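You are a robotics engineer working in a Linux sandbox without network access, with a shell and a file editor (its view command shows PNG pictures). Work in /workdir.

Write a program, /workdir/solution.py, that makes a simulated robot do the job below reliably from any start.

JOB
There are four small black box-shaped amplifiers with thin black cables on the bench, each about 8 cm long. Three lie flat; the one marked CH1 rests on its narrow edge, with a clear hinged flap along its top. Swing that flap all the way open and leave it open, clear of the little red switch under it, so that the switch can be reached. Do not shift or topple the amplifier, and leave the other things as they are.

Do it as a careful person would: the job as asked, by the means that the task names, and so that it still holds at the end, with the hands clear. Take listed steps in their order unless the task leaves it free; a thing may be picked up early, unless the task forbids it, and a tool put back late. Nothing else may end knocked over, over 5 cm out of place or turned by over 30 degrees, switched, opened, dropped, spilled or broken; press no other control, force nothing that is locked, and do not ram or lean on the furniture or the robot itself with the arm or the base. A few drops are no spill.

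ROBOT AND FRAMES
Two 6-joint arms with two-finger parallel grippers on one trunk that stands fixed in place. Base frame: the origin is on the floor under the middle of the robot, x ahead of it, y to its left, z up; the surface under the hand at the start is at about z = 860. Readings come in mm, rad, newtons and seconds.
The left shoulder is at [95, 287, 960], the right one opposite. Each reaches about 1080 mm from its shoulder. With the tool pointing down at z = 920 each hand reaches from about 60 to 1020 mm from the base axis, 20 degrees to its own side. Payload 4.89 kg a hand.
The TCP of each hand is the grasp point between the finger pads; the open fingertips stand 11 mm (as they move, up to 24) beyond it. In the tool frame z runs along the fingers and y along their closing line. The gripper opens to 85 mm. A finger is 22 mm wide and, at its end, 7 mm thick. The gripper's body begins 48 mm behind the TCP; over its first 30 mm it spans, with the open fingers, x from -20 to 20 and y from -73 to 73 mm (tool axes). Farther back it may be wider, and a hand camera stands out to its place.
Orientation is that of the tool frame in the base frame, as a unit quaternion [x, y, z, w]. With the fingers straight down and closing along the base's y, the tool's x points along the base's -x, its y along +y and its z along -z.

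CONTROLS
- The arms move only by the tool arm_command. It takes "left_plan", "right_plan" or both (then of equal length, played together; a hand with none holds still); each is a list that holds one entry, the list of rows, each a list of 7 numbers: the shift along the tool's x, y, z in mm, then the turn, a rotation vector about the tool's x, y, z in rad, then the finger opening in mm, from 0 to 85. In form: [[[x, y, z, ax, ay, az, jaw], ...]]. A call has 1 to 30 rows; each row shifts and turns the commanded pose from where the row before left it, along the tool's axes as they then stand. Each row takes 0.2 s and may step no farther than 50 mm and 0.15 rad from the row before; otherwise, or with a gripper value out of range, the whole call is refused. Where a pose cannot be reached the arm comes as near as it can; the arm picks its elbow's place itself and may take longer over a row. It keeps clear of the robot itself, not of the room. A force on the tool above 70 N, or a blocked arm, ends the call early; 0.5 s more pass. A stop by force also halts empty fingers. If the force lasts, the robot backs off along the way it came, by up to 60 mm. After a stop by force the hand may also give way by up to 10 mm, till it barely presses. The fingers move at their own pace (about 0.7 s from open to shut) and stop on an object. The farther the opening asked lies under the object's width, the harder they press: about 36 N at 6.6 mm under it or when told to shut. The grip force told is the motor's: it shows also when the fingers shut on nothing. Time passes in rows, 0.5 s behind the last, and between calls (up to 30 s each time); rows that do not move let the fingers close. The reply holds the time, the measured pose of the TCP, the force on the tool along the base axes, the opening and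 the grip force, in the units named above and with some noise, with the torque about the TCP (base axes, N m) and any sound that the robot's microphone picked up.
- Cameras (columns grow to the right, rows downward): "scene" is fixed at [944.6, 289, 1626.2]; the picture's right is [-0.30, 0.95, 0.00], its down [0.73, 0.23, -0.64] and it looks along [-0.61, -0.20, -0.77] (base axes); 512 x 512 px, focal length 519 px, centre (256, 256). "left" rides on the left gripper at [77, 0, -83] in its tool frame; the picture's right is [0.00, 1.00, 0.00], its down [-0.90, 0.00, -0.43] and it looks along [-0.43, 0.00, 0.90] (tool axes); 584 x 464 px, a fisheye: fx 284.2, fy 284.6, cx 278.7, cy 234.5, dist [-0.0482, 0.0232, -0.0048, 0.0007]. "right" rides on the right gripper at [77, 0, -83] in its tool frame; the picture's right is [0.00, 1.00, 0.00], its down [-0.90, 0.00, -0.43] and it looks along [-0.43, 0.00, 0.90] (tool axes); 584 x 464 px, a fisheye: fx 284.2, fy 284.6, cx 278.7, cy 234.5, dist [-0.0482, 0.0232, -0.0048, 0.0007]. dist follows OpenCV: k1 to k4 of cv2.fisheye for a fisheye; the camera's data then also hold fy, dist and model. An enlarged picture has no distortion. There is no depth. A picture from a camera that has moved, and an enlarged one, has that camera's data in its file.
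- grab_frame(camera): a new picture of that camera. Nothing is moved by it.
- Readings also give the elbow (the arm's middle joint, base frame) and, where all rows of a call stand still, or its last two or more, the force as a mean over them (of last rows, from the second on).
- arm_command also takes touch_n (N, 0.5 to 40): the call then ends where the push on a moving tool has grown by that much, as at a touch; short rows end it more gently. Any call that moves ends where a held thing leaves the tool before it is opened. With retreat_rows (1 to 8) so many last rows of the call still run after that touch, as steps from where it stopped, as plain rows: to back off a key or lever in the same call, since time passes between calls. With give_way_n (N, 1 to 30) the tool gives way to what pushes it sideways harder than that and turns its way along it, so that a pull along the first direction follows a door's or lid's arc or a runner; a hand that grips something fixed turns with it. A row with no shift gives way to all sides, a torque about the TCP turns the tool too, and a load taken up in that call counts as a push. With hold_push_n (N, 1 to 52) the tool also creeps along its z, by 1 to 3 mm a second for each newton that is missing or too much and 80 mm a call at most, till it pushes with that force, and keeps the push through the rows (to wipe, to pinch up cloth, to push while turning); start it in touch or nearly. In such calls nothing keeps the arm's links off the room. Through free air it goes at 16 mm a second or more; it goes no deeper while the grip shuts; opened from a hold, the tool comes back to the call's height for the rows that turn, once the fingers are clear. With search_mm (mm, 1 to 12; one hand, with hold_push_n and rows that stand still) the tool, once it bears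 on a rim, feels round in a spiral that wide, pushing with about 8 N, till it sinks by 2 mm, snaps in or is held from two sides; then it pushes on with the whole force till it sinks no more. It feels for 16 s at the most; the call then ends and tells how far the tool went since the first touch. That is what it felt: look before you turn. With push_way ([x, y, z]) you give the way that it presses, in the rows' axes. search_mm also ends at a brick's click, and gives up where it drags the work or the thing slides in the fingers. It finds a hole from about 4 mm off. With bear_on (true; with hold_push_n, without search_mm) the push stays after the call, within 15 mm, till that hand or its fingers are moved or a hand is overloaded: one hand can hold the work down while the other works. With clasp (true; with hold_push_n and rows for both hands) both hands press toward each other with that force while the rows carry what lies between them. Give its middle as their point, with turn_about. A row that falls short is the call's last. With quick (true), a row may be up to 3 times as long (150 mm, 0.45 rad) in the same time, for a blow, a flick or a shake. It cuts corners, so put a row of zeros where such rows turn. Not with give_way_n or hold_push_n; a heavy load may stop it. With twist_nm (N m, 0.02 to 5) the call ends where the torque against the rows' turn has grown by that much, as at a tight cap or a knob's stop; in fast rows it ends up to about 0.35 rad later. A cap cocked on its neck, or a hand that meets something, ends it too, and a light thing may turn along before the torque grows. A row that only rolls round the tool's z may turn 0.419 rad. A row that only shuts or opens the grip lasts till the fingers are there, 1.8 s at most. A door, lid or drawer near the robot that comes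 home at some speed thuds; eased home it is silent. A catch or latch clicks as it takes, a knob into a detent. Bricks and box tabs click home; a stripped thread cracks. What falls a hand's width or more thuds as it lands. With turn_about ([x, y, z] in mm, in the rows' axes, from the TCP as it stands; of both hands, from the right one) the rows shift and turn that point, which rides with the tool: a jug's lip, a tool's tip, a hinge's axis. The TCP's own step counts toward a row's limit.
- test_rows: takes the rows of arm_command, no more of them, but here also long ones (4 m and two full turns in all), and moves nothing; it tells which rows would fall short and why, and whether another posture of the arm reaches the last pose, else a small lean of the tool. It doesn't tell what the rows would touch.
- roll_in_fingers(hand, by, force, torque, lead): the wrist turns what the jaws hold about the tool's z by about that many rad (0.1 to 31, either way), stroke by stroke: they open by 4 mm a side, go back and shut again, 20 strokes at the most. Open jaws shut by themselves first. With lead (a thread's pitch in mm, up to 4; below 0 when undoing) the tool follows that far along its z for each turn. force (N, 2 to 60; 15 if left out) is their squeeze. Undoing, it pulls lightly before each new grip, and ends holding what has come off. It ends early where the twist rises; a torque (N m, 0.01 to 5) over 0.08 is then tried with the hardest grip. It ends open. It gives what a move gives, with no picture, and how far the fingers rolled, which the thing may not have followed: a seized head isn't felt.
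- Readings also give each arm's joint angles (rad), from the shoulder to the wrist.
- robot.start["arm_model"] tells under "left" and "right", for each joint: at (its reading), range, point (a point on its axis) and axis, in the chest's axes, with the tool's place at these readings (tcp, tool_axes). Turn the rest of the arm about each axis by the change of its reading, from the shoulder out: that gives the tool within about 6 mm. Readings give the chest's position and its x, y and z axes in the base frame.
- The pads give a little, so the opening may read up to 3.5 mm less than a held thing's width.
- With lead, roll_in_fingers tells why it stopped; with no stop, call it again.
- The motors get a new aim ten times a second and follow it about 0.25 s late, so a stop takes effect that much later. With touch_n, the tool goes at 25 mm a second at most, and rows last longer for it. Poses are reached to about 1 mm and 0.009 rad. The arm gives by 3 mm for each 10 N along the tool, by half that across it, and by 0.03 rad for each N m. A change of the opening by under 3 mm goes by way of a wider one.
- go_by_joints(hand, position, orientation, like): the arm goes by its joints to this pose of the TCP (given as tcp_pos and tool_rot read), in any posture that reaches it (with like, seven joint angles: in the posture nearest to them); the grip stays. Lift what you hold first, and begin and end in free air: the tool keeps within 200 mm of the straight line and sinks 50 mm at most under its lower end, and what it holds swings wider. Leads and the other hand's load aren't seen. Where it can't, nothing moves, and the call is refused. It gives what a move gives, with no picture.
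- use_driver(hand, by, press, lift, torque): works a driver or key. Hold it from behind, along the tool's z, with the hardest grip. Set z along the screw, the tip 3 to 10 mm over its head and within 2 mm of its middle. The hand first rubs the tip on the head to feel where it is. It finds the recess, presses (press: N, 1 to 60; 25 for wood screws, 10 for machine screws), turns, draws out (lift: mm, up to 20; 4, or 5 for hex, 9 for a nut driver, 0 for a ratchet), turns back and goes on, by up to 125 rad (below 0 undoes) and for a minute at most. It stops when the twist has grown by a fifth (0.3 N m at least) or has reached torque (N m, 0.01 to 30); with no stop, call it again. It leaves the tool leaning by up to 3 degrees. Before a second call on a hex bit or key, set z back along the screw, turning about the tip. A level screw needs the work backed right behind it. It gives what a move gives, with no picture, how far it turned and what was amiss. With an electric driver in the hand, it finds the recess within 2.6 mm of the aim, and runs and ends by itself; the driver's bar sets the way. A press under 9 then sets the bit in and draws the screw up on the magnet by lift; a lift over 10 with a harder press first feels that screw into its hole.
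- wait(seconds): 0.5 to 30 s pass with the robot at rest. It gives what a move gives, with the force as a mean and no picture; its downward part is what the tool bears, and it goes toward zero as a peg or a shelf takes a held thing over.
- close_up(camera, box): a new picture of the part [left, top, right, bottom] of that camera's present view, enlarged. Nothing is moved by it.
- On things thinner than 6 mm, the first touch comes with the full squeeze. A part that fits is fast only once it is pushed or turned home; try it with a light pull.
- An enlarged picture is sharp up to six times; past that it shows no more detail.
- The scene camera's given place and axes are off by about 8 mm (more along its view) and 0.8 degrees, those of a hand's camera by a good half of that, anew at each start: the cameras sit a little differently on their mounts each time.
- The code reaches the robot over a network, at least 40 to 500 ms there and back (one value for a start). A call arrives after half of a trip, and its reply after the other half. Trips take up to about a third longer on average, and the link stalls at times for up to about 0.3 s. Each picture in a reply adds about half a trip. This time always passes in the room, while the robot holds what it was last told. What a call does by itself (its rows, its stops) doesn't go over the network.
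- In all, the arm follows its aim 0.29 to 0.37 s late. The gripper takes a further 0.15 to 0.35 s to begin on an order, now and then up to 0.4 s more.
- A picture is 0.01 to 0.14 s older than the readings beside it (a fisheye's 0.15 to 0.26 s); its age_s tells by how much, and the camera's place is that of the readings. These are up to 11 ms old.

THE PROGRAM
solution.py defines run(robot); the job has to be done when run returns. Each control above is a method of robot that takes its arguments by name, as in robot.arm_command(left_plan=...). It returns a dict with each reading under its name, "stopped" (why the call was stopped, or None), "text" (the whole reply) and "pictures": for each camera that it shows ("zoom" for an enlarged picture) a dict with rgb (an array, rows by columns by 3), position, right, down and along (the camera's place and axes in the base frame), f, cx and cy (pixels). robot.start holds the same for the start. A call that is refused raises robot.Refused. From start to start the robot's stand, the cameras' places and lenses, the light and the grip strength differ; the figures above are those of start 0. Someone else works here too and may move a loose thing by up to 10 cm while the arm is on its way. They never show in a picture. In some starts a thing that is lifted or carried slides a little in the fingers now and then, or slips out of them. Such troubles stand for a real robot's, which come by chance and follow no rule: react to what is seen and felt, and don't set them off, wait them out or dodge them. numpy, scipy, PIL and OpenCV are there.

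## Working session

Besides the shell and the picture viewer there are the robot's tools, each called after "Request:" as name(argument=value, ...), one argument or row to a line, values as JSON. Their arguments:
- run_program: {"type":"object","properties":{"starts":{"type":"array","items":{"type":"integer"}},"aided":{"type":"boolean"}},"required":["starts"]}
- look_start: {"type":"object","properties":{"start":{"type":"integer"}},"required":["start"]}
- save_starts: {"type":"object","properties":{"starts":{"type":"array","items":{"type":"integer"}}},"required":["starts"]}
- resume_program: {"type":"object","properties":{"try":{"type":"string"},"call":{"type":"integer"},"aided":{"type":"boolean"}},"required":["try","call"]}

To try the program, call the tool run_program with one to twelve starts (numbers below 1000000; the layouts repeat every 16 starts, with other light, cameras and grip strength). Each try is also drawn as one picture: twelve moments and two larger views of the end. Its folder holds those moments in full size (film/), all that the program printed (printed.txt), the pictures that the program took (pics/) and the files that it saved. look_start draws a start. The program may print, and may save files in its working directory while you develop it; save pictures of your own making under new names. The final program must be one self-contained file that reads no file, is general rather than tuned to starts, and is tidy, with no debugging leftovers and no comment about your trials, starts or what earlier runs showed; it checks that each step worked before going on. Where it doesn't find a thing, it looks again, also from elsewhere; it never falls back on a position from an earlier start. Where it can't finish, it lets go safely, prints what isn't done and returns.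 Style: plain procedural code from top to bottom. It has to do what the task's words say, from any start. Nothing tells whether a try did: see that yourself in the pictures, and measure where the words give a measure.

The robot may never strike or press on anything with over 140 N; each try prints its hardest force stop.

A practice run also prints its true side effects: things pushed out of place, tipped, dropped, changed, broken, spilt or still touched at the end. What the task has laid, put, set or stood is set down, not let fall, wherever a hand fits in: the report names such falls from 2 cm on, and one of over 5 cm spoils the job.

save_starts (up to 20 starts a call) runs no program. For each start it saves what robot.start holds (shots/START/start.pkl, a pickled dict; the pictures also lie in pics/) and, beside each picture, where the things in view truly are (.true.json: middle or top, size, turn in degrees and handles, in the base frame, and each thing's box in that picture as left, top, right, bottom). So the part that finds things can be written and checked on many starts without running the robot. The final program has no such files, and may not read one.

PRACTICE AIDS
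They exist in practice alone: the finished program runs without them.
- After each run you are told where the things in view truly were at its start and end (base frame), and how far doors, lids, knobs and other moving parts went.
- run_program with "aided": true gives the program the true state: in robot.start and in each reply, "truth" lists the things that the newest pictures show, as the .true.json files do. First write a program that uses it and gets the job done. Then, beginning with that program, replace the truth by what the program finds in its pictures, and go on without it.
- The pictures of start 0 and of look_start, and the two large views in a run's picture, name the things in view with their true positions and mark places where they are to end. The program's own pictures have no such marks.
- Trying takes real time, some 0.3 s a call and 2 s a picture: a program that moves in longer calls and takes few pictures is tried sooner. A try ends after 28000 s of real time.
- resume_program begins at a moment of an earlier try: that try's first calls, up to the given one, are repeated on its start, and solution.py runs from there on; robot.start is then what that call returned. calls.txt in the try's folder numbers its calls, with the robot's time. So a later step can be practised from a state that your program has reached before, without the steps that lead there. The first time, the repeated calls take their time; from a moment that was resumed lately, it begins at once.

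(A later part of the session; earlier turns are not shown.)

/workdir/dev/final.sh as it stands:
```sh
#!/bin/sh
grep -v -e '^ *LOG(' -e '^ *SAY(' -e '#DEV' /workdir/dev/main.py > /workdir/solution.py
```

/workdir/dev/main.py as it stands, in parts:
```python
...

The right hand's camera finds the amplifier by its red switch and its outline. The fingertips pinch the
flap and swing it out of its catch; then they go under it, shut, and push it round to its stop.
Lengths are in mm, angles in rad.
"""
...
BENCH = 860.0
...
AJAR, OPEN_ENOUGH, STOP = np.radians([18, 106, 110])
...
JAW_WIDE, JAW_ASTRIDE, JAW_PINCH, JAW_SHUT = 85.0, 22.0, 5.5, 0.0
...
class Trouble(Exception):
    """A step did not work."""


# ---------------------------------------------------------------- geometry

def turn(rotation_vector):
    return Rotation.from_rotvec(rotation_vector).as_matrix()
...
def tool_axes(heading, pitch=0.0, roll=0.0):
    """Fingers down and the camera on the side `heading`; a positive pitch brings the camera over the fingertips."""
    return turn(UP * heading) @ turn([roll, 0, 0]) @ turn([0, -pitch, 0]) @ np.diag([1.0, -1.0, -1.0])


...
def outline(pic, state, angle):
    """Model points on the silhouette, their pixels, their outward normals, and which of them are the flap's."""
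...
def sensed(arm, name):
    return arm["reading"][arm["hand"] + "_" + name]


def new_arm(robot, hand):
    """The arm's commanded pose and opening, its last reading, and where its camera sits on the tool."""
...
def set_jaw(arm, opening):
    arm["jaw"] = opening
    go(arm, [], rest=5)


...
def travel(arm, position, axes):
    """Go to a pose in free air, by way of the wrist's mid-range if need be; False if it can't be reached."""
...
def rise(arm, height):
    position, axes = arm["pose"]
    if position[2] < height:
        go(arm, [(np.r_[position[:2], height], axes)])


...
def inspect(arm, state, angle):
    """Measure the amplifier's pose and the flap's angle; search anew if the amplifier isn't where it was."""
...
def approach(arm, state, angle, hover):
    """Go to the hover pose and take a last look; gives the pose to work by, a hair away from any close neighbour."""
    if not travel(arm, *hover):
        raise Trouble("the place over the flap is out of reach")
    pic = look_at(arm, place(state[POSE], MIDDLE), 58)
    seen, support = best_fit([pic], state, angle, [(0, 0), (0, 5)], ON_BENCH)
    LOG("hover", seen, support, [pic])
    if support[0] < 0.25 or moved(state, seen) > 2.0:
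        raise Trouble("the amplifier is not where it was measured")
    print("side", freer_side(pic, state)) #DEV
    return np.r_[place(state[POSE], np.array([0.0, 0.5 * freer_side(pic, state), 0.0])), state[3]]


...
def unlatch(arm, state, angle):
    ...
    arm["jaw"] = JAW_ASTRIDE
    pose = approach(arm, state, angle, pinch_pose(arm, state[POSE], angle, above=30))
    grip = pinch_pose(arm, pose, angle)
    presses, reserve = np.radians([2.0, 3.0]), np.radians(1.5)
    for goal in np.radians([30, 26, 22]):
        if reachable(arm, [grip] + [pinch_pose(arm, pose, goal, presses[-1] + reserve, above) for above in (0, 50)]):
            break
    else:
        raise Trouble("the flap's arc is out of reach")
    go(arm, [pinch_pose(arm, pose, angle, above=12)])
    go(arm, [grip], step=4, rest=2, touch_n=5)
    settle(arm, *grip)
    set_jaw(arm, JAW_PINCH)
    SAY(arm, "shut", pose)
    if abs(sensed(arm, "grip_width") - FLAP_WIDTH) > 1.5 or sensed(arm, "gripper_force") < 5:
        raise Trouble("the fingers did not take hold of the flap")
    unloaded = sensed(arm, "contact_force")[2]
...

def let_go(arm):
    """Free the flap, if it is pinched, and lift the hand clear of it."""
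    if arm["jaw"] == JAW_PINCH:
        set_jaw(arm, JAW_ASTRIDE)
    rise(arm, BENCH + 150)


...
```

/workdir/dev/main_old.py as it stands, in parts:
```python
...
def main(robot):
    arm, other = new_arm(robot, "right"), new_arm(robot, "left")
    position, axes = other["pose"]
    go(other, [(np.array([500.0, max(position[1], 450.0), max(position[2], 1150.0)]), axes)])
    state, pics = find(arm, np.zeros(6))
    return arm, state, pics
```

```bash
cd /workdir; python3 - <<'E'
s=open('dev/main.py').read()
s=s.replace('''The right hand's camera finds the amplifier by its red switch and its outline. The fingertips pinch the
flap and swing it out of its catch; then they go under it, shut, and push it round to its stop.
Lengths are in mm, angles in rad.''','''A hand's camera finds the amplifier by its red switch and its outline. The fingertips pinch the flap and
swing it out of its catch; then they go under it, shut, and push it round to its stop. The right hand
works, and the left takes over if it can't finish. Lengths are in mm, angles in rad.''')
s=s.replace('''    """A step did not work."""
''','''    """A step did not work."""


class OutOfReach(Trouble):
    """A step can't work with this hand."""
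''')
s=s.replace('''raise Trouble("the flap's arc is out of reach")''','''raise OutOfReach("the flap's arc is out of reach")''')
s=s.replace('''raise Trouble("the place over the flap is out of reach")''','''raise OutOfReach("the place over the flap is out of reach")''')
i=s.index('def let_go(')
s=s[:i]+'''def let_go(arm, height):
    """Free the flap, if it is pinched, and lift the hand clear of it."""
    if arm["jaw"] == JAW_PINCH:
        set_jaw(arm, JAW_ASTRIDE)
    rise(arm, height)


def next_step(arm, state, angle):
    """Do the step that the flap's angle calls for; gives the angle that it should have now."""
    try:
        return unlatch(arm, state, angle) if angle < AJAR else push_open(arm, state, angle)
    except OutOfReach:
        raise
    except Trouble as trouble:
        print("Looking again, since", trouble)
        let_go(arm, BENCH + 150)
        return angle


def run(robot):
    right, left = new_arm(robot, "right"), new_arm(robot, "left")
    angle, done = 0.0, False
    for arm, idle, aside in ((right, left, 450.0), (left, right, -450.0)):
        try:
            travel(idle, np.array([500.0, aside, BENCH + 300]), tool_axes(np.pi))
            state = find(arm, np.zeros(6), angle)
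            for _ in range(7):
                angle = next_step(arm, state, angle)
                state, angle = inspect(arm, state, angle)
                done = angle > OPEN_ENOUGH
                if done:
                    break
        except (Trouble, robot.Refused) as trouble:
            print(f"The {arm['hand']} hand gives up, since", trouble)
        try:
            let_go(arm, BENCH + 250)
        except (Trouble, robot.Refused) as trouble:
            print(f"The {arm['hand']} hand could not be lifted clear, since", trouble)
            break
        if done:
            break
    print("The flap is all the way open." if done else "Not done: the flap was not seen all the way open.")
'''
open('dev/main.py','w').write(s)
E
cat > dev/e15.py <<'E'
_find,_unlatch=find,unlatch; N={'find':0}
def unlatch(arm,state,angle):
    if arm['hand']=='right': raise OutOfReach('test')
    return _unlatch(arm,state,angle)
def find(arm,mount,angle):
    s=_find(arm,mount,angle)
    if arm['hand']=='left':
        N['find']+=1
        if N['find']==1: s[:2]+=[-25,12]
    return s
_push=push_open
def push_open(arm,state,angle):
    if N['find']==2: state[:2]+=[8,30]
    return _push(arm,state,angle)
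E
cat dev/main.py dev/log.py dev/e15.py > solution.py
```

```text
(no output)
```

Request:
run_program(
  starts=[0],
  aided=true,
)

```text
start 0: the program ran to its end; ended at 531 s after 410 calls; force stops 0; side effects: none; picture: runs/020_start0/film.png
truly, at the start (base frame, mm): fibre amplifier cover middle [567.0, 66.0, 888.0], turned to -0.0 degrees (shut 0.0, open 110.0); carton lid middle [477.0, -312.0, 972.0], turned to -0.0 degrees (shut 0.0, open 175.0); slot sensor plug middle [705.0, 286.0, 864.0], turned -55.0 degrees; angled pick head middle [626.0, -94.0, 871.0], turned 49.0 degrees; grey cable coil middle [509.0, -98.0, 867.0], turned -10.0 degrees; grey sensor lead middle [570.0, -170.0, 866.0]; angled pick head plunger middle [636.0, -143.0, 873.0], slid to -0.0 (shut 0.0, open 5.0); sprung pick pad middle [628.0, -57.0, 875.0], slid to -0.0 (shut 0.0, open 3.0); black sensor lead middle [729.0, 254.0, 867.0]; grey sensor lead middle [664.0, -102.0, 870.0]; side pick head plunger middle [638.0, -216.0, 872.0], slid to -0.0 (shut 0.0, open 5.0); sprung pick pad middle [685.0, -138.0, 876.0], slid to -0.0 (shut 0.0, open 3.0); fibre amplifier cover middle [622.0, -13.0, 874.0], turned to 0.0 degrees (shut 0.0, open 110.0); side pick head middle [675.0, -178.0, 871.0], turned -89.0 degrees; parts carton middle [475.0, -312.0, 916.0], turned 91.0 degrees; fibre amplifier middle [631.0, 1.0, 876.0], turned 124.0 degrees
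truly, at the end (base frame, mm): fibre amplifier cover middle [567.0, 66.0, 888.0], turned to -0.0 degrees (shut 0.0, open 110.0); carton lid middle [477.0, -312.0, 972.0], turned to -0.0 degrees (shut 0.0, open 175.0); fibre amplifier middle [569.0, 72.0, 872.0], turned 75.0 degrees; black cable coil middle [520.0, 96.0, 870.0], turned 47.0 degrees; black sensor lead middle [603.0, 30.0, 874.0]; fibre amplifier middle [577.0, 29.0, 865.0], turned 76.0 degrees; black sensor lead middle [568.0, 121.0, 867.0]; cable marker sleeve middle [587.0, 74.0, 863.0], turned 35.0 degrees; black sensor lead middle [610.0, 76.0, 868.0]; fibre amplifier cover middle [590.0, 20.0, 865.0], turned to 0.0 degrees (shut 0.0, open 110.0); fibre amplifier middle [613.0, 112.0, 867.0], turned 108.0 degrees; fibre amplifier middle [631.0, 1.0, 876.0], turned 124.0 degrees; fibre amplifier cover middle [622.0, -13.0, 874.0], turned to 0.0 degrees (shut 0.0, open 110.0); fibre amplifier cover middle [629.0, 111.0, 868.0], turned to -0.0 degrees (shut 0.0, open 110.0); black cable coil middle [624.0, 14.0, 867.0], turned -97.0 degrees; black sensor lead middle [600.0, 163.0, 865.0]
truly, parts that move: fibre amplifier cover turns from 0 (shut) to 110 (open) degrees: -0 at the start, -0 to -0 on the way, -0 at the end; carton lid turns from 0 (shut) to 175 (open) degrees: -0 at the start, -0 to -0 on the way, -0 at the end; angled pick head plunger slides from 0 (shut) to 5 (open) mm: -0 at the start, -0 to -0 on the way, -0 at the end; sprung pick pad slides from 0 (shut) to 3 (open) mm: -0 at the start, -0 to -0 on the way, -0 at the end; side pick head plunger slides from 0 (shut) to 5 (open) mm: -0 at the start, -0 to -0 on the way, -0 at the end; fibre amplifier cover turns from 0 (shut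) to 110 (open) degrees: 0 at the start, 0 to 0 on the way, 0 at the end; fibre amplifier cover turns from 0 (shut) to 110 (open) degrees: 0 at the start, 0 to 0 on the way, 0 at the end; fibre amplifier cover turns from 0 (shut) to 110 (open) degrees: -0 at the start, -0 to -0 on the way, -0 at the end
survey [(0.36, [573.0, 92.0], 258), (0.13, [576.0, 48.0], 273), (0.05, [593.0, 7.0], 312)]
close [575.62  99.03 860.03] 255.92 [0.54 0.5  0.25 0.9  0.63 0.44]
The right hand gives up, since test
survey [(0.34, [577.0, 96.0], 255), (0.15, [576.0, 52.0], 273), (0.06, [594.0, 11.0], 312)]
close [577.08  99.23 860.27] 255.48 [0.59 0.53 0.12 0.84 0.53 0.35]
above [(0.37, [575.0, 99.0], 255)]
close [577.07  99.32 860.5 ] 255.39 [0.61 0.54 0.11 0.81 0.52 0.42]
above [(0.23, [579.0, 97.0], 252)]
close [577.    99.22 860.33] 255.37 [0.7  0.49 0.11 0.85 0.54 0.4 ]
survey [(0.48, [577.0, 98.0], 255), (0.14, [676.0, 14.0], 225), (0.09, [576.0, 46.0], 339)]
close [577.19  99.17 860.26] 255.41 [0.68 0.53 0.11 0.82 0.55 0.37]
above [(0.14, [676.0, 14.0], 225)]
above [(0.48, [576.0, 99.0], 255)]
close [577.03  99.1  860.33] 255.38 [0.65 0.55 0.11 0.84 0.55 0.41]
survey [(0.5, [575.0, 95.0], 255), (0.17, [613.0, 128.0], 288), (0.09, [626.0, 20.0], 279)]
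close [577.05  99.24 860.37] 255.37 [0.64 0.54 0.11 0.81 0.53 0.33]
above [(0.35, [574.0, 99.0], 258)]
close [577.05  99.29 860.54] 255.41 [0.63 0.54 0.14 0.84 0.51 0.41]
above [(0.09, [626.0, 20.0], 279)]
survey [(0.44, [577.0, 97.0], 255), (0.43, [574.0, 97.0], 255), (0.25, [603.0, 134.0], 291)]
close [577.08  99.25 860.56] 255.44 [0.73 0.54 0.09 0.87 0.53 0.34]
close [577.02  99.22 860.43] 255.48 [0.59 0.55 0.1  0.83 0.53 0.32]
above [(0.39, [574.0, 99.0], 258)]
close [577.06  99.16 860.42] 255.41 [0.64 0.54 0.09 0.83 0.54 0.42]
survey [(0.29, [574.0, 98.0], 258), (0.17, [658.0, 28.0], 114), (0.11, [604.0, 20.0], 303)]
above [(0.29, [574.0, 98.0], 258)]
close [577.05  99.23 860.47] 255.33 [0.65 0.56 0.09 0.84 0.54 0.4 ]
above [(0.77, [577.0, 98.0], 255)]
close [576.91  99.25 860.64] 255.5 [0.57 0.53 0.11 0.79 0.54 0.36]
above [(0.23, [579.0, 98.0], 252)]
close [577.02  99.11 860.49] 255.43 [0.61 0.49 0.13 0.85 0.53 0.34]
survey [(0.34, [577.0, 99.0], 255), (0.19, [591.0, 66.0], 255), (0.14, [613.0, 34.0], 288)]
close [576.95  99.33 860.63] 255.52 [0.6  0.53 0.1  0.83 0.53 0.35]
above [(0.34, [576.0, 98.0], 255)]
close [577.03  99.2  860.2 ] 255.38 [0.57 0.52 0.12 0.84 0.51 0.35]
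above [(0.48, [575.0, 99.0], 255)]
close [577.07  99.16 860.33] 255.46 [0.68 0.54 0.11 0.81 0.54 0.29]
The left hand gives up, since no amplifier that stands on its edge was found
Not done: the flap was not seen all the way open.
```

```bash
cd /workdir; cat dev/final.sh; echo ------; cat dev/main.py; echo ------; cat dev/log.py; echo -----; cat dev/e15.py
```

```text
#!/bin/sh
grep -v -e '^ *LOG(' -e '^ *SAY(' -e '#DEV' /workdir/dev/main.py > /workdir/solution.py
------
"""Swing open the clear flap of the amplifier that stands on its narrow edge.

A hand's camera finds the amplifier by its red switch and its outline. The fingertips pinch the flap and
swing it out of its catch; then they go under it, shut, and push it round to its stop. The right hand
works, and the left takes over if it can't finish. Lengths are in mm, angles in rad.
"""
import cv2
import numpy as np
from scipy.ndimage import map_coordinates
from scipy.spatial.transform import Rotation

UP = np.array([0.0, 0.0, 1.0])
BENCH = 860.0

# The amplifier's frame: x from the hinge towards the flap's free end, z up from the bench.
# Its pose is [x, y, z, yaw]; its parts are convex point sets, and the flap is the last of them.
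HINGE = np.array([0.0, 0.0, 26.0])
SWITCH = np.array([60.7, 0.0, 27.5])
MIDDLE = np.array([29.0, 0.0, 18.0])
BODY = [np.array([[x, side * half, z] for x, z in profile for side in (-1, 1)]) for half, profile in (
    (4.9, [(0, 2.3), (65, 2.3), (65, 24.7), (0, 24.7)]),
    (4.9, [(0, 0.2), (17.4, 0.2), (17.4, 8), (0, 8)]),
    (4.9, [(54.5, 0.2), (65, 0.2), (65, 8), (54.5, 8)]),
    (4.9, [(0, 8), (-4, 9), (-4, 20.5), (0, 24.7)]),
    (3.9, [(-10.1, 10.1), (-3, 10.1), (-3, 18.4), (-10.1, 18.4)]))]
FLAP = np.array([[x, side * y, z] for back, front, half, z in (
    (0.6, 67.3, 4.5, 25.6), (0.2, 67.9, 4.6, 27.2), (0.9, 66.3, 4.7, 29.8), (2.5, 64.4, 4.0, 30.7))
    for x, y in ((back, half - 1), (back + 1, half), (front - 1, half), (front, half - 1)) for side in (-1, 1)])
FLAP_WIDTH = 9.6
AJAR, OPEN_ENOUGH, STOP = np.radians([18, 106, 110])

# A fit's state: the pose, the error of the camera's mount (shift, turn) and a bias of the edges.
SPREAD = np.array([50, 50, 1.5, 0.5, 4, 4, 4, 0.007, 0.007, 0.007, 0.1])
POSE, MOUNT, ON_BENCH, ALL = slice(0, 4), slice(4, 10), [0, 1, 3], slice(None)

FINGER_LENGTH = 24.0
FINGER_HALF_WIDTH = 11.0
JAW_WIDE, JAW_ASTRIDE, JAW_PINCH, JAW_SHUT = 85.0, 22.0, 5.5, 0.0
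HOLD_DOWN_N = 2.0
PINCH_PLACE = np.array([55.0, 0.0, 27.0])
PUSH_RADIUS = 59.0
PUSH_LEAN = np.radians(30)


class Trouble(Exception):
    """A step did not work."""


class OutOfReach(Trouble):
    """A step can't work with this hand."""


# ---------------------------------------------------------------- geometry

def turn(rotation_vector):
    return Rotation.from_rotvec(rotation_vector).as_matrix()


def place(pose, points):
    return pose[:3] + points @ turn(UP * pose[3]).T


def swung(points, angle):
    return HINGE + (points - HINGE) @ turn([0, -angle, 0]).T


def moved(before, after):
    return np.linalg.norm(place(after[POSE], FLAP) - place(before[POSE], FLAP), axis=1).max()


def tool_axes(heading, pitch=0.0, roll=0.0):
    """Fingers down and the camera on the side `heading`; a positive pitch brings the camera over the fingertips."""
    return turn(UP * heading) @ turn([roll, 0, 0]) @ turn([0, -pitch, 0]) @ np.diag([1.0, -1.0, -1.0])


def wrapped(angle):
    return (angle + np.pi) % (2 * np.pi) - np.pi


# ---------------------------------------------------------------- pictures

def lens(pic, mount):
    given = np.column_stack([pic["right"], pic["down"], pic["along"]])
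    return pic["position"] + given @ mount[:3], given @ turn(mount[3:])


def project(pic, mount, points):
    eye, frame = lens(pic, mount)
    q = (points - eye) @ frame
    return q[..., :2] / q[..., 2:] * pic["f"] + [pic["cx"] - 0.5, pic["cy"] - 0.5]


def px_per_mm(pic, pose):
    return pic["f"] / ((place(pose, MIDDLE) - pic["position"]) @ pic["along"])


def sample(image, px):
    return map_coordinates(image, [px[..., 1], px[..., 0]], order=1, cval=np.nan)


def prepare(pic):
    """Add to a picture its colours and its brightness, both scaled by those of the bench's wood."""
    rgb = pic["rgb"].astype(np.float32)
    soft = cv2.GaussianBlur(rgb, (0, 0), 3)
    warm = soft[..., 0] + soft[..., 1] - 2 * soft[..., 2] - 2 * np.abs(soft[..., 0] - soft[..., 1])
    bright = soft.mean(2) > np.percentile(soft.mean(2), 50)
    wood = np.median(rgb[bright & (warm >= np.median(warm[bright]))], axis=0) + 1
    return dict(pic, colour=rgb / wood * np.float32([175, 155, 120]),
                grey=cv2.GaussianBlur(rgb.mean(2) / wood.mean(), (0, 0), 0.8))


def stitch(tiles):
    """Join enlarged pictures that were taken from one place."""
    f, size = 850.0, 1700
    whole = dict(tiles[0], f=f, cx=size / 2, cy=size / 2, colour=np.zeros((size, size, 3), np.float32),
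                 grey=np.full((size, size), np.nan, np.float32))
    for tile in tiles:
        k = f / tile["f"]
        warp = np.array([[k, 0, (size - 1) / 2 - k * (tile["cx"] - 0.5)], [0, k, (size - 1) / 2 - k * (tile["cy"] - 0.5)]])
        for layer in ("colour", "grey"):
            cv2.warpAffine(tile[layer], warp, (size, size), dst=whole[layer], borderMode=cv2.BORDER_TRANSPARENT)
    return whole


def outline(pic, state, angle):
    """Model points on the silhouette, their pixels, their outward normals, and which of them are the flap's."""
    scale = px_per_mm(pic, state[POSE])
    hulls, points, normals = [], [], []
    for part in BODY + [swung(FLAP, angle)]:
        px = project(pic, state[MOUNT], place(state[POSE], part))
        a = cv2.convexHull(px.astype(np.float32), returnPoints=False)[:, 0]
        b = np.roll(a, -1)
        side = px[b] - px[a]
        length = np.linalg.norm(side, axis=1) + 1e-9
        out = np.column_stack([side[:, 1], -side[:, 0]]) / length[:, None]
        hulls.append((out, (out * px[a]).sum(1)))
        way = np.arange(scale / 2, length.sum(), scale)
        j = np.searchsorted(np.cumsum(length), way)
        t = ((np.cumsum(length)[j] - way) / length[j])[:, None]
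        points.append(part[a[j]] * t + part[b[j]] * (1 - t))
        normals.append(out[j])
    of_flap = np.arange(sum(map(len, points))) >= sum(map(len, points[:-1]))
    points, normals = np.vstack(points), np.vstack(normals)
    px = project(pic, state[MOUNT], place(state[POSE], points))
    free = np.all([((px + normals * 0.15 * scale) @ out.T - reach).max(1) > 0 for out, reach in hulls], axis=0)
    return points[free], px[free], normals[free], of_flap[free]


def lightness(pic, px):
    return np.clip((sample(pic["grey"], px) - 0.42) / 0.25, 0, 1)


def match(pic, state, angle, reach):
    """Slide the silhouette over the picture: the best score (dark inside, light outside) and its marks."""
    points, px, normals, _ = outline(pic, state, angle)
    scale = px_per_mm(pic, state[POSE])
    steps = np.arange(-reach, reach + 0.1) * scale
    shifts = np.stack(np.meshgrid(steps, steps), -1).reshape(-1, 1, 2)
    inside, outside = (lightness(pic, (px + normals * depth * scale)[::2] + shifts) for depth in (-1.3, 1.3))
    scores = np.nan_to_num(outside * (1 - inside) - inside).mean(1)
    return scores.max(), (points, normals, px + shifts[scores.argmax()])


def edges(pic, state, angle, reach):
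    """Marks at the sharp steps from dark to light that lie within `reach` of the silhouette."""
    points, px, normals, _ = outline(pic, state, angle)
    t = np.arange(-reach - 0.8, reach + 0.81, 0.05) * px_per_mm(pic, state[POSE])
    grey = sample(pic["grey"], px[:, None] + normals[:, None] * t[:, None])
    inside, outside = np.maximum(grey[:, :-32], grey[:, 6:-26]), np.minimum(grey[:, 32:], grey[:, 26:-6])
    rise = np.nan_to_num((grey[:, 20:-12] - grey[:, 12:-20]) * ((inside < 0.6) & (outside > 0.45) & (outside > 1.4 * inside)))
    peak = rise.argmax(1)
    good = (rise.max(1) > 0.12) & (peak > 0) & (peak < rise.shape[1] - 1)
    return points[good], normals[good], (px + normals * t[peak + 16, None])[good]


def solve(pics, marks, state, tolerance, free):
    """Robust least squares: change the `free` part of the state so that the silhouettes meet their marks."""
    def misses(x):
        return np.concatenate([((project(pic, x[MOUNT], place(x[POSE], points)) - px) * normals).sum(1)
                               / px_per_mm(pic, state[POSE]) + x[-1] for pic, (points, normals, px) in zip(pics, marks)])

    state = state.copy()
    for _ in range(3):
        miss = misses(state)
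        slope = np.column_stack([(misses(state + step * 1e-4) - miss) / 1e-4 for step in np.diag(SPREAD)[free]])
        weight = 0.2 / max(tolerance, 0.3) ** 2 / (1 + (miss / tolerance) ** 2) ** 2
        prior = (np.r_[0, 0, state[2] - BENCH, 0, state[4:]] / SPREAD)[free]
        normal = slope.T @ (slope * weight[:, None]) + np.eye(len(prior))
        state[free] -= SPREAD[free] * np.linalg.solve(normal, slope.T @ (weight * miss) + prior)
    return state


def fit(pics, state, angle, reach, free):
    """Fit the model to the pictures; also give, for each picture, the share of the silhouette that lies on edges."""
    if reach:
        state = solve(pics, [match(pic, state, angle, reach)[1] for pic in pics], state, 20, free)
    for band in (2.5, 2, 1.5, 1, 0.7, 0.5, 0.5):
        state = solve(pics, [edges(pic, state, angle, band) for pic in pics], state, band / 2.5, free)
    return state, np.array([len(edges(pic, state, angle, 0.4)[0]) / len(outline(pic, state, angle)[0]) for pic in pics])


def best_fit(pics, state, angle, starts, free):
    """The best supported of the fits that begin at the starts, each a change of yaw (degrees) and a reach."""
    fits = [fit(pics, state + np.eye(len(state))[3] * np.radians(change), angle, reach, free) for change, reach in starts]
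    return max(fits, key=lambda result: result[1].mean())


def flap_angle(pics, state):
    """The flap's angle: the one at which most of its silhouette lies on steps from dark to light."""
    def score(angle):
        total = 0.0
        for pic in pics:
            _, px, normals, of_flap = outline(pic, state, angle)
            step = normals[of_flap] * 0.6 * px_per_mm(pic, state[POSE])
            inside, outside = sample(pic["grey"], px[of_flap] - step), sample(pic["grey"], px[of_flap] + step)
            total += np.nan_to_num(np.clip(np.log((outside + 0.1) / (inside + 0.1)), -0.4, 0.4)).mean()
        return total / len(pics)

    return max(np.radians(np.arange(0, 116, 0.5)), key=score)


def freer_side(pic, state):
    """The side of the amplifier, +1 or -1 along its y, on which more bare wood shows."""
    warmth = (pic["colour"][..., 0] - pic["colour"][..., 2]) / (pic["colour"][..., 0] + 20)
    strips = [place(state[POSE], np.array([[x, 8.0 * side, 5.0] for x in range(0, 66, 2)])) for side in (1, -1)]
    plus, minus = (np.nan_to_num(sample(warmth, project(pic, state[MOUNT], strip))).mean() for strip in strips)
    return np.sign(plus - minus)


def candidates(pic, mount, angle):
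    """States that put the switch on a small red spot and the body on a matching outline, the best first."""
    r, g, b = cv2.split(cv2.GaussianBlur(pic["colour"], (0, 0), 1.5))
    red = np.minimum(r - g, r + b - 2 * g) / (r + 20)
    eye, frame = lens(pic, mount)
    spine = np.array([[x, y, 22.0] for x in range(0, 66, 3) for y in (-3, 0, 3)])
    found, spots = [], []
    for level in (0.2, 0.13, 0.08):
        _, _, stats, middles = cv2.connectedComponentsWithStats((red > level).astype(np.uint8))
        for stat, px in zip(stats[1:], middles[1:]):
            ray = frame @ np.r_[(px - [pic["cx"] - 0.5, pic["cy"] - 0.5]) / pic["f"], 1]
            depth = (BENCH + SWITCH[2] - eye[2]) / min(ray[2], -0.1)
            spot, mm = eye + ray * depth, depth / pic["f"]
            if 2 < stat[4] * mm ** 2 < 45 and max(stat[2:4]) * mm < 10 and all(np.linalg.norm(spot - s) > 3 for s in spots):
                spots.append(spot)
    for spot in spots:
        states = [np.r_[spot - turn(UP * yaw) @ SWITCH, yaw, mount, 0] for yaw in np.radians(np.arange(0, 360, 3))]
        scored = [(match(pic, state, angle, 2)[0], state) for state in states
                  if np.nan_to_num(lightness(pic, project(pic, mount, place(state[POSE], spine))), nan=1).mean() < 0.2]
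        if scored:
            found.append(max(scored, key=lambda item: item[0]))
    return sorted(found, key=lambda item: -item[0])


# ---------------------------------------------------------------- the arm

def measured(reading, hand):
    return np.array(reading[hand + "_tcp_pos"], float), Rotation.from_quat(reading[hand + "_tool_rot"]).as_matrix()


def sensed(arm, name):
    return arm["reading"][arm["hand"] + "_" + name]


def new_arm(robot, hand):
    """The arm's commanded pose and opening, its last reading, and where its camera sits on the tool."""
    position, axes = measured(robot.start, hand)
    pic = robot.start["pictures"][hand]
    return {"robot": robot, "hand": hand, "pose": (position, axes), "jaw": JAW_WIDE, "reading": robot.start,
            "camera": pic, "eye": (pic["position"] - position) @ axes,
            "view": axes.T @ np.column_stack([pic["right"], pic["down"], pic["along"]]),
            "base": np.array(robot.start["arm_model"][hand]["point"][0])}


def rows_through(arm, poses, step, swivel):
    """Rows that lead through the poses, rounded as the robot takes them, and the pose where they end."""
    position, axes = arm["pose"]
    rows = []
    for goal, goal_axes in poses:
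        origin, origin_axes = position, axes
        whole = Rotation.from_matrix(axes.T @ goal_axes).as_rotvec()
        count = int(max(np.linalg.norm(goal - origin) / step, np.linalg.norm(whole) / swivel)) + 1
        for share in np.arange(1, count + 1) / count:
            shift = np.round((origin + (goal - origin) * share - position) @ axes, 1)
            twist = np.round(Rotation.from_matrix(axes.T @ origin_axes @ turn(whole * share)).as_rotvec(), 3)
            rows.append([*shift.tolist(), *twist.tolist(), arm["jaw"]])
            position, axes = position + axes @ shift, axes @ turn(twist)
    return rows, (position, axes)


def reachable(arm, poses):
    rows, _ = rows_through(arm, poses, 1000, 1.0)
    return "fall short" not in arm["robot"].test_rows(**{arm["hand"] + "_plan": [rows]})["text"]


def go(arm, poses, step=40.0, rest=0, **options):
    """Move through the poses and make sure that the hand has arrived."""
    rows, end = rows_through(arm, poses, step, 0.14)
    rows += [[0.0] * 6 + [arm["jaw"]]] * rest
    for first in range(0, len(rows), 30):
        arm["reading"] = arm["robot"].arm_command(**{arm["hand"] + "_plan": [rows[first:first + 30]]}, **options)
        if arm["reading"]["stopped"]:
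            break
    arm["pose"] = measured(arm["reading"], arm["hand"])
    if arm["reading"]["stopped"] or np.linalg.norm(arm["pose"][0] - end[0]) > 8:
        LOG("short", arm, end)
        raise Trouble("the hand did not arrive: " + (arm["reading"]["stopped"] or "out of reach"))
    arm["pose"] = end


def settle(arm, position, axes):
    """Take out what the hand's reading still lacks of this pose."""
    for _ in range(4):
        actual = measured(arm["reading"], arm["hand"])[0]
        if np.abs(actual - position).max() < 0.8:
            return
        arm["pose"] = (position + 0.6 * (actual - position), axes)
        go(arm, [(position, axes)], rest=2)
    if np.abs(measured(arm["reading"], arm["hand"])[0] - position).max() > 1.3:
        raise Trouble("the hand did not settle in its place")


def set_jaw(arm, opening):
    arm["jaw"] = opening
    go(arm, [], rest=5)


def inward(arm, point):
    """The heading from a point to the arm's base: with the camera on that side, the wrist is mid-range."""
    return np.arctan2(arm["base"][1] - point[1], arm["base"][0] - point[0])


def travel(arm, position, axes):
    """Go to a pose in free air, by way of the wrist's mid-range if need be; False if it can't be reached."""
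    middle = (arm["pose"][0] + position) / 2
    for poses in ([(position, axes)], [(middle, tool_axes(inward(arm, middle))), (position, axes)]):
        if reachable(arm, poses):
            try:
                go(arm, poses, rest=3)
                return True
            except Trouble as trouble:
                print("Leaving out this place, since", trouble)
                rise(arm, BENCH + 200)
                break
    return False


def rise(arm, height):
    position, axes = arm["pose"]
    if position[2] < height:
        go(arm, [(np.r_[position[:2], height], axes)])


def enlarge(arm, offset, half):
    """An enlarged picture of the square at `offset` px from the middle of the hand camera's view."""
    rows, columns = arm["camera"]["rgb"].shape[:2]
    half = int(min(half, rows / 2))
    x = int(np.clip(arm["camera"]["cx"] + offset[0], half, columns - half))
    y = int(np.clip(arm["camera"]["cy"] + offset[1], half, rows - half))
    return prepare(arm["robot"].close_up(camera=arm["hand"], box=[x - half, y - half, x + half, y + half])["pictures"]["zoom"])


def look_at(arm, point, radius):
    position, axes = arm["pose"]
    q = ((point - position) @ axes - arm["eye"]) @ arm["view"]
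    f = arm["camera"]["f"]
    return enlarge(arm, f * np.arctan(q[:2] / q[2]), f * np.arctan(radius / np.linalg.norm(q)))


def look_around(arm, point, radius, views):
    """Pictures of a point from those of the views (heading, pitch, roll, distance) that can be reached."""
    pics = []
    for heading, pitch, roll, distance in views:
        axes = tool_axes(heading, np.radians(pitch), np.radians(roll))
        if travel(arm, point - axes @ (arm["eye"] + arm["view"][:, 2] * distance), axes):
            pics.append(look_at(arm, point, radius))
    return pics


# ---------------------------------------------------------------- looking

def work_heading(arm, pose):
    """The camera's side while the fingers work: over the hinge, unless the wrist can't turn that far."""
    heading = pose[3] + np.pi
    return heading if abs(wrapped(heading - inward(arm, pose))) < np.radians(160) else pose[3]


def measure_closely(arm, state, angle):
    """Fit the pose and the camera's mount to views from all round; None if they don't show the standing amplifier."""
    heading = work_heading(arm, state[POSE])
    neutral = inward(arm, state[POSE])
    roll = wrapped(heading - neutral)
    across, opposite = (neutral + np.clip(roll - np.copysign(k * np.pi / 2, roll), -2.5, 2.5) for k in (1, 2))
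    near = 190 + 70 * np.sin(angle)
    pics = look_around(arm, place(state[POSE], MIDDLE), 58 + 25 * np.sin(angle), [
        (opposite, 10, 0, near), (across, -8, 0, near), (across, 20, 0, near), (heading, 25, 0, near + 70),
        (heading, 15, 25, near), (heading, 15, -25, near)])
    if len(pics) < 4:
        return None
    state, support = best_fit(pics, state, angle, [(change, 16) for change in (-4, -2, 0, 2, 4)], ALL)
    LOG("close", state, support, pics)
    return state if support.min() > 0.15 and support.mean() > 0.35 and abs(state[2] - BENCH) < 10 else None


def search_from(arm, station, mount, angle):
    """Survey the bench from one place, then look at the likeliest spots from straight above and from all round."""
    if not travel(arm, station, tool_axes(np.pi)):
        return None
    tiles = [enlarge(arm, (u, v), 73) for v in (-10, -140) for u in (-130, 130, 0)]
    found = candidates(stitch(tiles), mount, angle)
    LOG("survey", found, tiles)
    for score, guess in found[:3]:
        if 0.05 < score < 0.3:
            middle = place(guess[POSE], MIDDLE)
            pics = look_around(arm, middle, 90, [(inward(arm, middle), 25, 0, 280)])
            score, guess = max([(score, guess)] + [item for pic in pics for item in candidates(pic, mount, angle)],
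                               key=lambda item: item[0])
            LOG("above", [(score, guess)] if guess is not None else [], pics)
        state = measure_closely(arm, guess, angle) if score > 0.2 else None
        if state is not None:
            return state
    return None


def find(arm, mount, angle):
    """Search the bench from several places until a close look confirms the amplifier."""
    for x, y in ((600, 0), (560, 110), (640, -130), (500, -40), (660, 80), (520, 220), (600, -280)):
        rise(arm, BENCH + 200)
        arm["jaw"] = JAW_WIDE
        state = search_from(arm, np.array([x, y, BENCH + 260]), mount, angle)
        if state is not None:
            return state
    raise Trouble("no amplifier that stands on its edge was found")


def read_flap(pics, state, angle):
    """The state and the flap's angle that the pictures show, and how well they fit, starting from a guess."""
    for _ in range(2):
        seen, support = best_fit(pics, state, angle, [(0, 0), (0, 5)], ON_BENCH)
        angle = flap_angle(pics, seen)
    return seen, angle, support.mean()


def inspect(arm, state, angle):
    """Measure the amplifier's pose and the flap's angle; search anew if the amplifier isn't where it was."""
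    for _ in range(3):
        heading = work_heading(arm, state[POSE])
        arm["jaw"] = JAW_WIDE
        pics = look_around(arm, place(state[POSE], np.array([20.0, 0.0, 35.0])), 75,
                           [(heading, 15, -25, 250), (heading, 15, 25, 250), (heading, 25, 0, 250)])
        if len(pics) > 1:
            seen, seen_angle, support = read_flap(pics, state, angle)
            LOG("check", seen, support, np.degrees(seen_angle), pics)
            if support > 0.2 and moved(state, seen) < 4:
                return seen, seen_angle
        state = find(arm, state[MOUNT], angle)
    raise Trouble("the flap's angle could not be seen")


def approach(arm, state, angle, hover):
    """Go to the hover pose and take a last look; gives the pose to work by, a hair away from any close neighbour."""
    if not travel(arm, *hover):
        raise OutOfReach("the place over the flap is out of reach")
    pic = look_at(arm, place(state[POSE], MIDDLE), 58)
    seen, support = best_fit([pic], state, angle, [(0, 0), (0, 5)], ON_BENCH)
    LOG("hover", seen, support, [pic])
    if support[0] < 0.25 or moved(state, seen) > 2.0:
        raise Trouble("the amplifier is not where it was measured")
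    print("side", freer_side(pic, state)) #DEV
    return np.r_[place(state[POSE], np.array([0.0, 0.5 * freer_side(pic, state), 0.0])), state[3]]


# ---------------------------------------------------------------- the job

def leaning(arm, pose, lean):
    """Tool axes with the fingers closing across the amplifier and the hand leaning towards the flap's free end."""
    heading = work_heading(arm, pose)
    return tool_axes(heading, -np.sign(np.cos(heading - pose[3])) * lean)


def pinch_pose(arm, pose, angle, press=0.0, above=0.0):
    """Fingertips astride the flap as it stands at this angle; `press` turns them on, to hold the hinge end down."""
    axes = leaning(arm, pose, -angle - press)
    return place(pose, swung(PINCH_PLACE, angle)) + UP * above - axes[:, 2] * FINGER_LENGTH, axes


def push_pose(arm, pose, radius, angle, above=0.0):
    """The shut fingertips' upper edge at this radius and angle about the hinge."""
    axes = leaning(arm, pose, PUSH_LEAN)
    edge = place(pose, swung(HINGE + [radius, 0, 0], angle)) + UP * above
    return edge - axes @ [np.sign(axes[2, 0]) * FINGER_HALF_WIDTH, 0, FINGER_LENGTH], axes


def unlatch(arm, state, angle):
    """Pinch the flap and swing it ajar; gives the angle that it should have now.

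    The catch holds more than the amplifier weighs, so the grip presses the hinge end onto the bench meanwhile.
    """
    arm["jaw"] = JAW_ASTRIDE
    pose = approach(arm, state, angle, pinch_pose(arm, state[POSE], angle, above=30))
    grip = pinch_pose(arm, pose, angle)
    presses, reserve = np.radians([2.0, 3.0]), np.radians(1.5)
    for goal in np.radians([30, 26, 22]):
        if reachable(arm, [grip] + [pinch_pose(arm, pose, goal, presses[-1] + reserve, above) for above in (0, 50)]):
            break
    else:
        raise OutOfReach("the flap's arc is out of reach")
    go(arm, [pinch_pose(arm, pose, angle, above=12)])
    go(arm, [grip], step=4, rest=2, touch_n=5)
    settle(arm, *grip)
    set_jaw(arm, JAW_PINCH)
    SAY(arm, "shut", pose)
    if abs(sensed(arm, "grip_width") - FLAP_WIDTH) > 1.5 or sensed(arm, "gripper_force") < 5:
        raise Trouble("the fingers did not take hold of the flap")
    unloaded = sensed(arm, "contact_force")[2]
    for press in presses:
        go(arm, [pinch_pose(arm, pose, angle, press)], rest=4)
        SAY(arm, "press", pose)
        if sensed(arm, "contact_force")[2] - unloaded > HOLD_DOWN_N:
            break
    swings = (goal - angle) * np.linspace(0, 1, 25)[1:] ** 1.5
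    go(arm, [pinch_pose(arm, pose, angle + swing, press + min(swing / 4, reserve)) for swing in swings])
    SAY(arm, "swung", pose)
    set_jaw(arm, JAW_ASTRIDE)
    go(arm, [pinch_pose(arm, pose, goal, press + reserve, above=50)], step=15)
    return goal


def push_open(arm, state, angle):
    """Put the shut fingertips under the flap and push it round to its stop; gives the angle that it should have now."""
    arm["jaw"] = JAW_SHUT
    pose = approach(arm, state, angle, push_pose(arm, state[POSE], 76, 0.0, above=95))
    first, last = angle - np.radians(9), STOP + np.radians(1.5)
    entry = [push_pose(arm, pose, 76, first, above=20), push_pose(arm, pose, 76, first), push_pose(arm, pose, PUSH_RADIUS, first)]
    arc = [push_pose(arm, pose, PUSH_RADIUS, a) for a in np.linspace(first, last, int((last - first) / 0.05) + 2)[1:]]
    leave = [push_pose(arm, pose, PUSH_RADIUS, a) for a in np.radians([109, 106, 95])] + [push_pose(arm, pose, 110, np.pi / 2)]
    if not reachable(arm, entry + arc[::3] + leave):
        raise OutOfReach("the flap's arc is out of reach")
    go(arm, entry[:1], step=20)
    go(arm, entry[1:2], step=5, rest=2, touch_n=5)
    settle(arm, *entry[1])
    go(arm, entry[2:], step=5, touch_n=5)
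    go(arm, arc, rest=1)
    SAY(arm, "pushed", pose)
    go(arm, leave, step=15)
    return STOP


def let_go(arm, height):
    """Free the flap, if it is pinched, and lift the hand clear of it."""
    if arm["jaw"] == JAW_PINCH:
        set_jaw(arm, JAW_ASTRIDE)
    rise(arm, height)


def next_step(arm, state, angle):
    """Do the step that the flap's angle calls for; gives the angle that it should have now."""
    try:
        return unlatch(arm, state, angle) if angle < AJAR else push_open(arm, state, angle)
    except OutOfReach:
        raise
    except Trouble as trouble:
        print("Looking again, since", trouble)
        let_go(arm, BENCH + 150)
        return angle


def run(robot):
    right, left = new_arm(robot, "right"), new_arm(robot, "left")
    angle, done = 0.0, False
    for arm, idle, aside in ((right, left, 450.0), (left, right, -450.0)):
        try:
            travel(idle, np.array([500.0, aside, BENCH + 300]), tool_axes(np.pi))
            state = find(arm, np.zeros(6), angle)
            for _ in range(7):
                angle = next_step(arm, state, angle)
                state, angle = inspect(arm, state, angle)
                done = angle > OPEN_ENOUGH
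                if done:
                    break
        except (Trouble, robot.Refused) as trouble:
            print(f"The {arm['hand']} hand gives up, since", trouble)
        try:
            let_go(arm, BENCH + 250)
        except (Trouble, robot.Refused) as trouble:
            print(f"The {arm['hand']} hand could not be lifted clear, since", trouble)
            break
        if done:
            break
    print("The flap is all the way open." if done else "Not done: the flap was not seen all the way open.")
------

import pickle
np.set_printoptions(precision=2,suppress=True,linewidth=200)
DATA=[]
def slim(pics): return [{k:v for k,v in p.items() if k not in('colour','grey')} for p in pics]
def LOG(kind,*a):
    if kind=='short': print('SHORT',a[0]['pose'][0],a[1][0],Rotation.from_matrix(a[0]['pose'][1].T@a[1][1]).as_rotvec(),[l for l in a[0]['reading']['text'].split('\n') if not l.startswith(('left_','chest'))]); return
    if kind in('survey','above'): print(kind,[(round(float(s),2),x[:2].round().tolist(),round(np.degrees(x[3]))) for s,x in a[0][:3]])
    else: print(kind,a[0][:3],round(np.degrees(a[0][3]),2),*[np.round(x,2) for x in a[1:-1]])
    DATA.append((kind,*a[:-1],slim(a[-1]))); pickle.dump(DATA,open('data.pkl','wb'))
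def edge_at(arm,pose):
    p,R=measured(arm['reading'],arm['hand'])
    e=(p+R@[FINGER_HALF_WIDTH,0,FINGER_LENGTH]-pose[:3])@turn(UP*pose[3])
    return e
def tell(arm):
    r=arm['robot'].grab_frame(camera='right'); out=[]
    for t in r.get('truth',[]):
        if t['name']=='fibre amplifier cover' and abs(t['axis'][2])<0.5: out.append(f"pivot {t['pivot']} axis {t['axis']} now {t['now']}")
        if t['name']=='fibre amplifier' and t['size'][1]<15: out.append(f"tilt {t['tilt']}")
        if t['name']=='fibre amplifier' and abs(t['yaw']-75)<15 and t['size'][1]>15: out.append(f"CH2 {t['centre']} {t['yaw']}")
    if out: print('   TRUE',*out)

def SAY(arm,k,pose):
    r=arm['reading']; p,R=measured(r,arm['hand'])
    print(k,((p+R[:,2]*FINGER_LENGTH-pose[:3])@turn(UP*pose[3])).round(1),r['right_grip_width'],r['right_gripper_force'],r['right_contact_force'],end='')
    if 'truth' in r: tell(arm)
    else: print()
-----
_find,_unlatch=find,unlatch; N={'find':0}
def unlatch(arm,state,angle):
    if arm['hand']=='right': raise OutOfReach('test')
    return _unlatch(arm,state,angle)
def find(arm,mount,angle):
    s=_find(arm,mount,angle)
    if arm['hand']=='left':
        N['find']+=1
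        if N['find']==1: s[:2]+=[-25,12]
    return s
_push=push_open
def push_open(arm,state,angle):
    if N['find']==2: state[:2]+=[8,30]
    return _push(arm,state,angle)
```

```bash
cd /workdir; ls runs/020_start0; grep -v '^$' runs/020_start0/printed.txt | cut -c1-220 | head -60; cat dev/mont.py
```

```text
calls.txt
data.pkl
film
film.png
pics
printed.txt
solution.py
survey [(0.36, [573.0, 92.0], 258), (0.13, [576.0, 48.0], 273), (0.05, [593.0, 7.0], 312)]
close [575.62  99.03 860.03] 255.92 [0.54 0.5  0.25 0.9  0.63 0.44]
The right hand gives up, since test
survey [(0.34, [577.0, 96.0], 255), (0.15, [576.0, 52.0], 273), (0.06, [594.0, 11.0], 312)]
close [577.08  99.23 860.27] 255.48 [0.59 0.53 0.12 0.84 0.53 0.35]
above [(0.37, [575.0, 99.0], 255)]
close [577.07  99.32 860.5 ] 255.39 [0.61 0.54 0.11 0.81 0.52 0.42]
above [(0.23, [579.0, 97.0], 252)]
close [577.    99.22 860.33] 255.37 [0.7  0.49 0.11 0.85 0.54 0.4 ]
survey [(0.48, [577.0, 98.0], 255), (0.14, [676.0, 14.0], 225), (0.09, [576.0, 46.0], 339)]
close [577.19  99.17 860.26] 255.41 [0.68 0.53 0.11 0.82 0.55 0.37]
above [(0.14, [676.0, 14.0], 225)]
above [(0.48, [576.0, 99.0], 255)]
close [577.03  99.1  860.33] 255.38 [0.65 0.55 0.11 0.84 0.55 0.41]
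survey [(0.5, [575.0, 95.0], 255), (0.17, [613.0, 128.0], 288), (0.09, [626.0, 20.0], 279)]
close [577.05  99.24 860.37] 255.37 [0.64 0.54 0.11 0.81 0.53 0.33]
above [(0.35, [574.0, 99.0], 258)]
close [577.05  99.29 860.54] 255.41 [0.63 0.54 0.14 0.84 0.51 0.41]
above [(0.09, [626.0, 20.0], 279)]
survey [(0.44, [577.0, 97.0], 255), (0.43, [574.0, 97.0], 255), (0.25, [603.0, 134.0], 291)]
close [577.08  99.25 860.56] 255.44 [0.73 0.54 0.09 0.87 0.53 0.34]
close [577.02  99.22 860.43] 255.48 [0.59 0.55 0.1  0.83 0.53 0.32]
above [(0.39, [574.0, 99.0], 258)]
close [577.06  99.16 860.42] 255.41 [0.64 0.54 0.09 0.83 0.54 0.42]
survey [(0.29, [574.0, 98.0], 258), (0.17, [658.0, 28.0], 114), (0.11, [604.0, 20.0], 303)]
above [(0.29, [574.0, 98.0], 258)]
close [577.05  99.23 860.47] 255.33 [0.65 0.56 0.09 0.84 0.54 0.4 ]
above [(0.77, [577.0, 98.0], 255)]
close [576.91  99.25 860.64] 255.5 [0.57 0.53 0.11 0.79 0.54 0.36]
above [(0.23, [579.0, 98.0], 252)]
close [577.02  99.11 860.49] 255.43 [0.61 0.49 0.13 0.85 0.53 0.34]
survey [(0.34, [577.0, 99.0], 255), (0.19, [591.0, 66.0], 255), (0.14, [613.0, 34.0], 288)]
close [576.95  99.33 860.63] 255.52 [0.6  0.53 0.1  0.83 0.53 0.35]
above [(0.34, [576.0, 98.0], 255)]
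close [577.03  99.2  860.2 ] 255.38 [0.57 0.52 0.12 0.84 0.51 0.35]
above [(0.48, [575.0, 99.0], 255)]
close [577.07  99.16 860.33] 255.46 [0.68 0.54 0.11 0.81 0.54 0.29]
The left hand gives up, since no amplifier that stands on its edge was found
Not done: the flap was not seen all the way open.
import sys,glob,cv2,numpy as np
out=sys.argv[1]; cols=int(sys.argv[2]); size=int(sys.argv[3]); fs=sys.argv[4:]
ims=[]
for f in fs:
    im=cv2.imread(f); s=size/max(im.shape[:2]); im=cv2.resize(im,None,fx=s,fy=s,interpolation=cv2.INTER_AREA if s<1 else cv2.INTER_CUBIC)
    c=np.zeros((size,size,3),np.uint8); c[:im.shape[0],:im.shape[1]]=im[:size,:size]
    cv2.putText(c,'/'.join(f.split('/')[-3:]).replace('/pics',''),(3,14),0,0.45,(0,255,255),1)
    ims.append(c)
while len(ims)%cols: ims.append(np.zeros_like(ims[0]))
cv2.imwrite(out,np.vstack([np.hstack(ims[i:i+cols]) for i in range(0,len(ims),cols)]))
```

```bash
cd /workdir; python3 - <<'E'
s=open('dev/main.py').read()
s=s.replace("return state if support.min() > 0.15 and support.mean() > 0.35 and abs(state[2] - BENCH) < 10 else None",
"return state if np.sort(support)[1] > 0.22 and support.mean() > 0.37 and abs(state[2] - BENCH) < 10 else None")
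open('dev/main.py','w').write(s)
l=open('dev/log.py').read()
l=l.replace("r['right_grip_width'],r['right_gripper_force'],r['right_contact_force']","sensed(arm,'grip_width'),sensed(arm,'gripper_force'),sensed(arm,'contact_force')").replace("grab_frame(camera='right')","grab_frame(camera=arm['hand'])")
open('dev/log.py','w').write(l)
E
grep -h '^close' runs/01[5-9]*/printed.txt | cut -c1-120 | sort | uniq | head -40
cat dev/main.py dev/log.py dev/e15.py > solution.py
```

```text
close [576.07  98.64 860.23] 254.9 [-2.13  1.76  5.66] [ 0.17 -2.45  1.25] 0.07 [0.5  0.41 0.28 0.71 0.6  0.45]
close [576.33  99.09 860.25] 254.84 [0.44 0.42 0.27 0.79 0.64 0.29]
close [626.08  -1.55 860.  ] 255.3 [ 4.48 -1.19 -2.28] [-0.34  7.14 -0.5 ] 0.02 [0.42 0.49 0.29 0.81 0.63 0.39]
close [626.13  -1.56 860.09] 255.21 [0.4  0.48 0.28 0.89 0.63 0.43]
close [626.14  48.98 860.07] 255.16 [ 4.35  0.18 -9.37] [-0.48 -1.03  1.17] -0.0 [0.55 0.47 0.24 0.89 0.65 0.41]
close [626.18  48.55 860.34] 255.25 [0.55 0.48 0.26 0.65 0.63 0.47]
```

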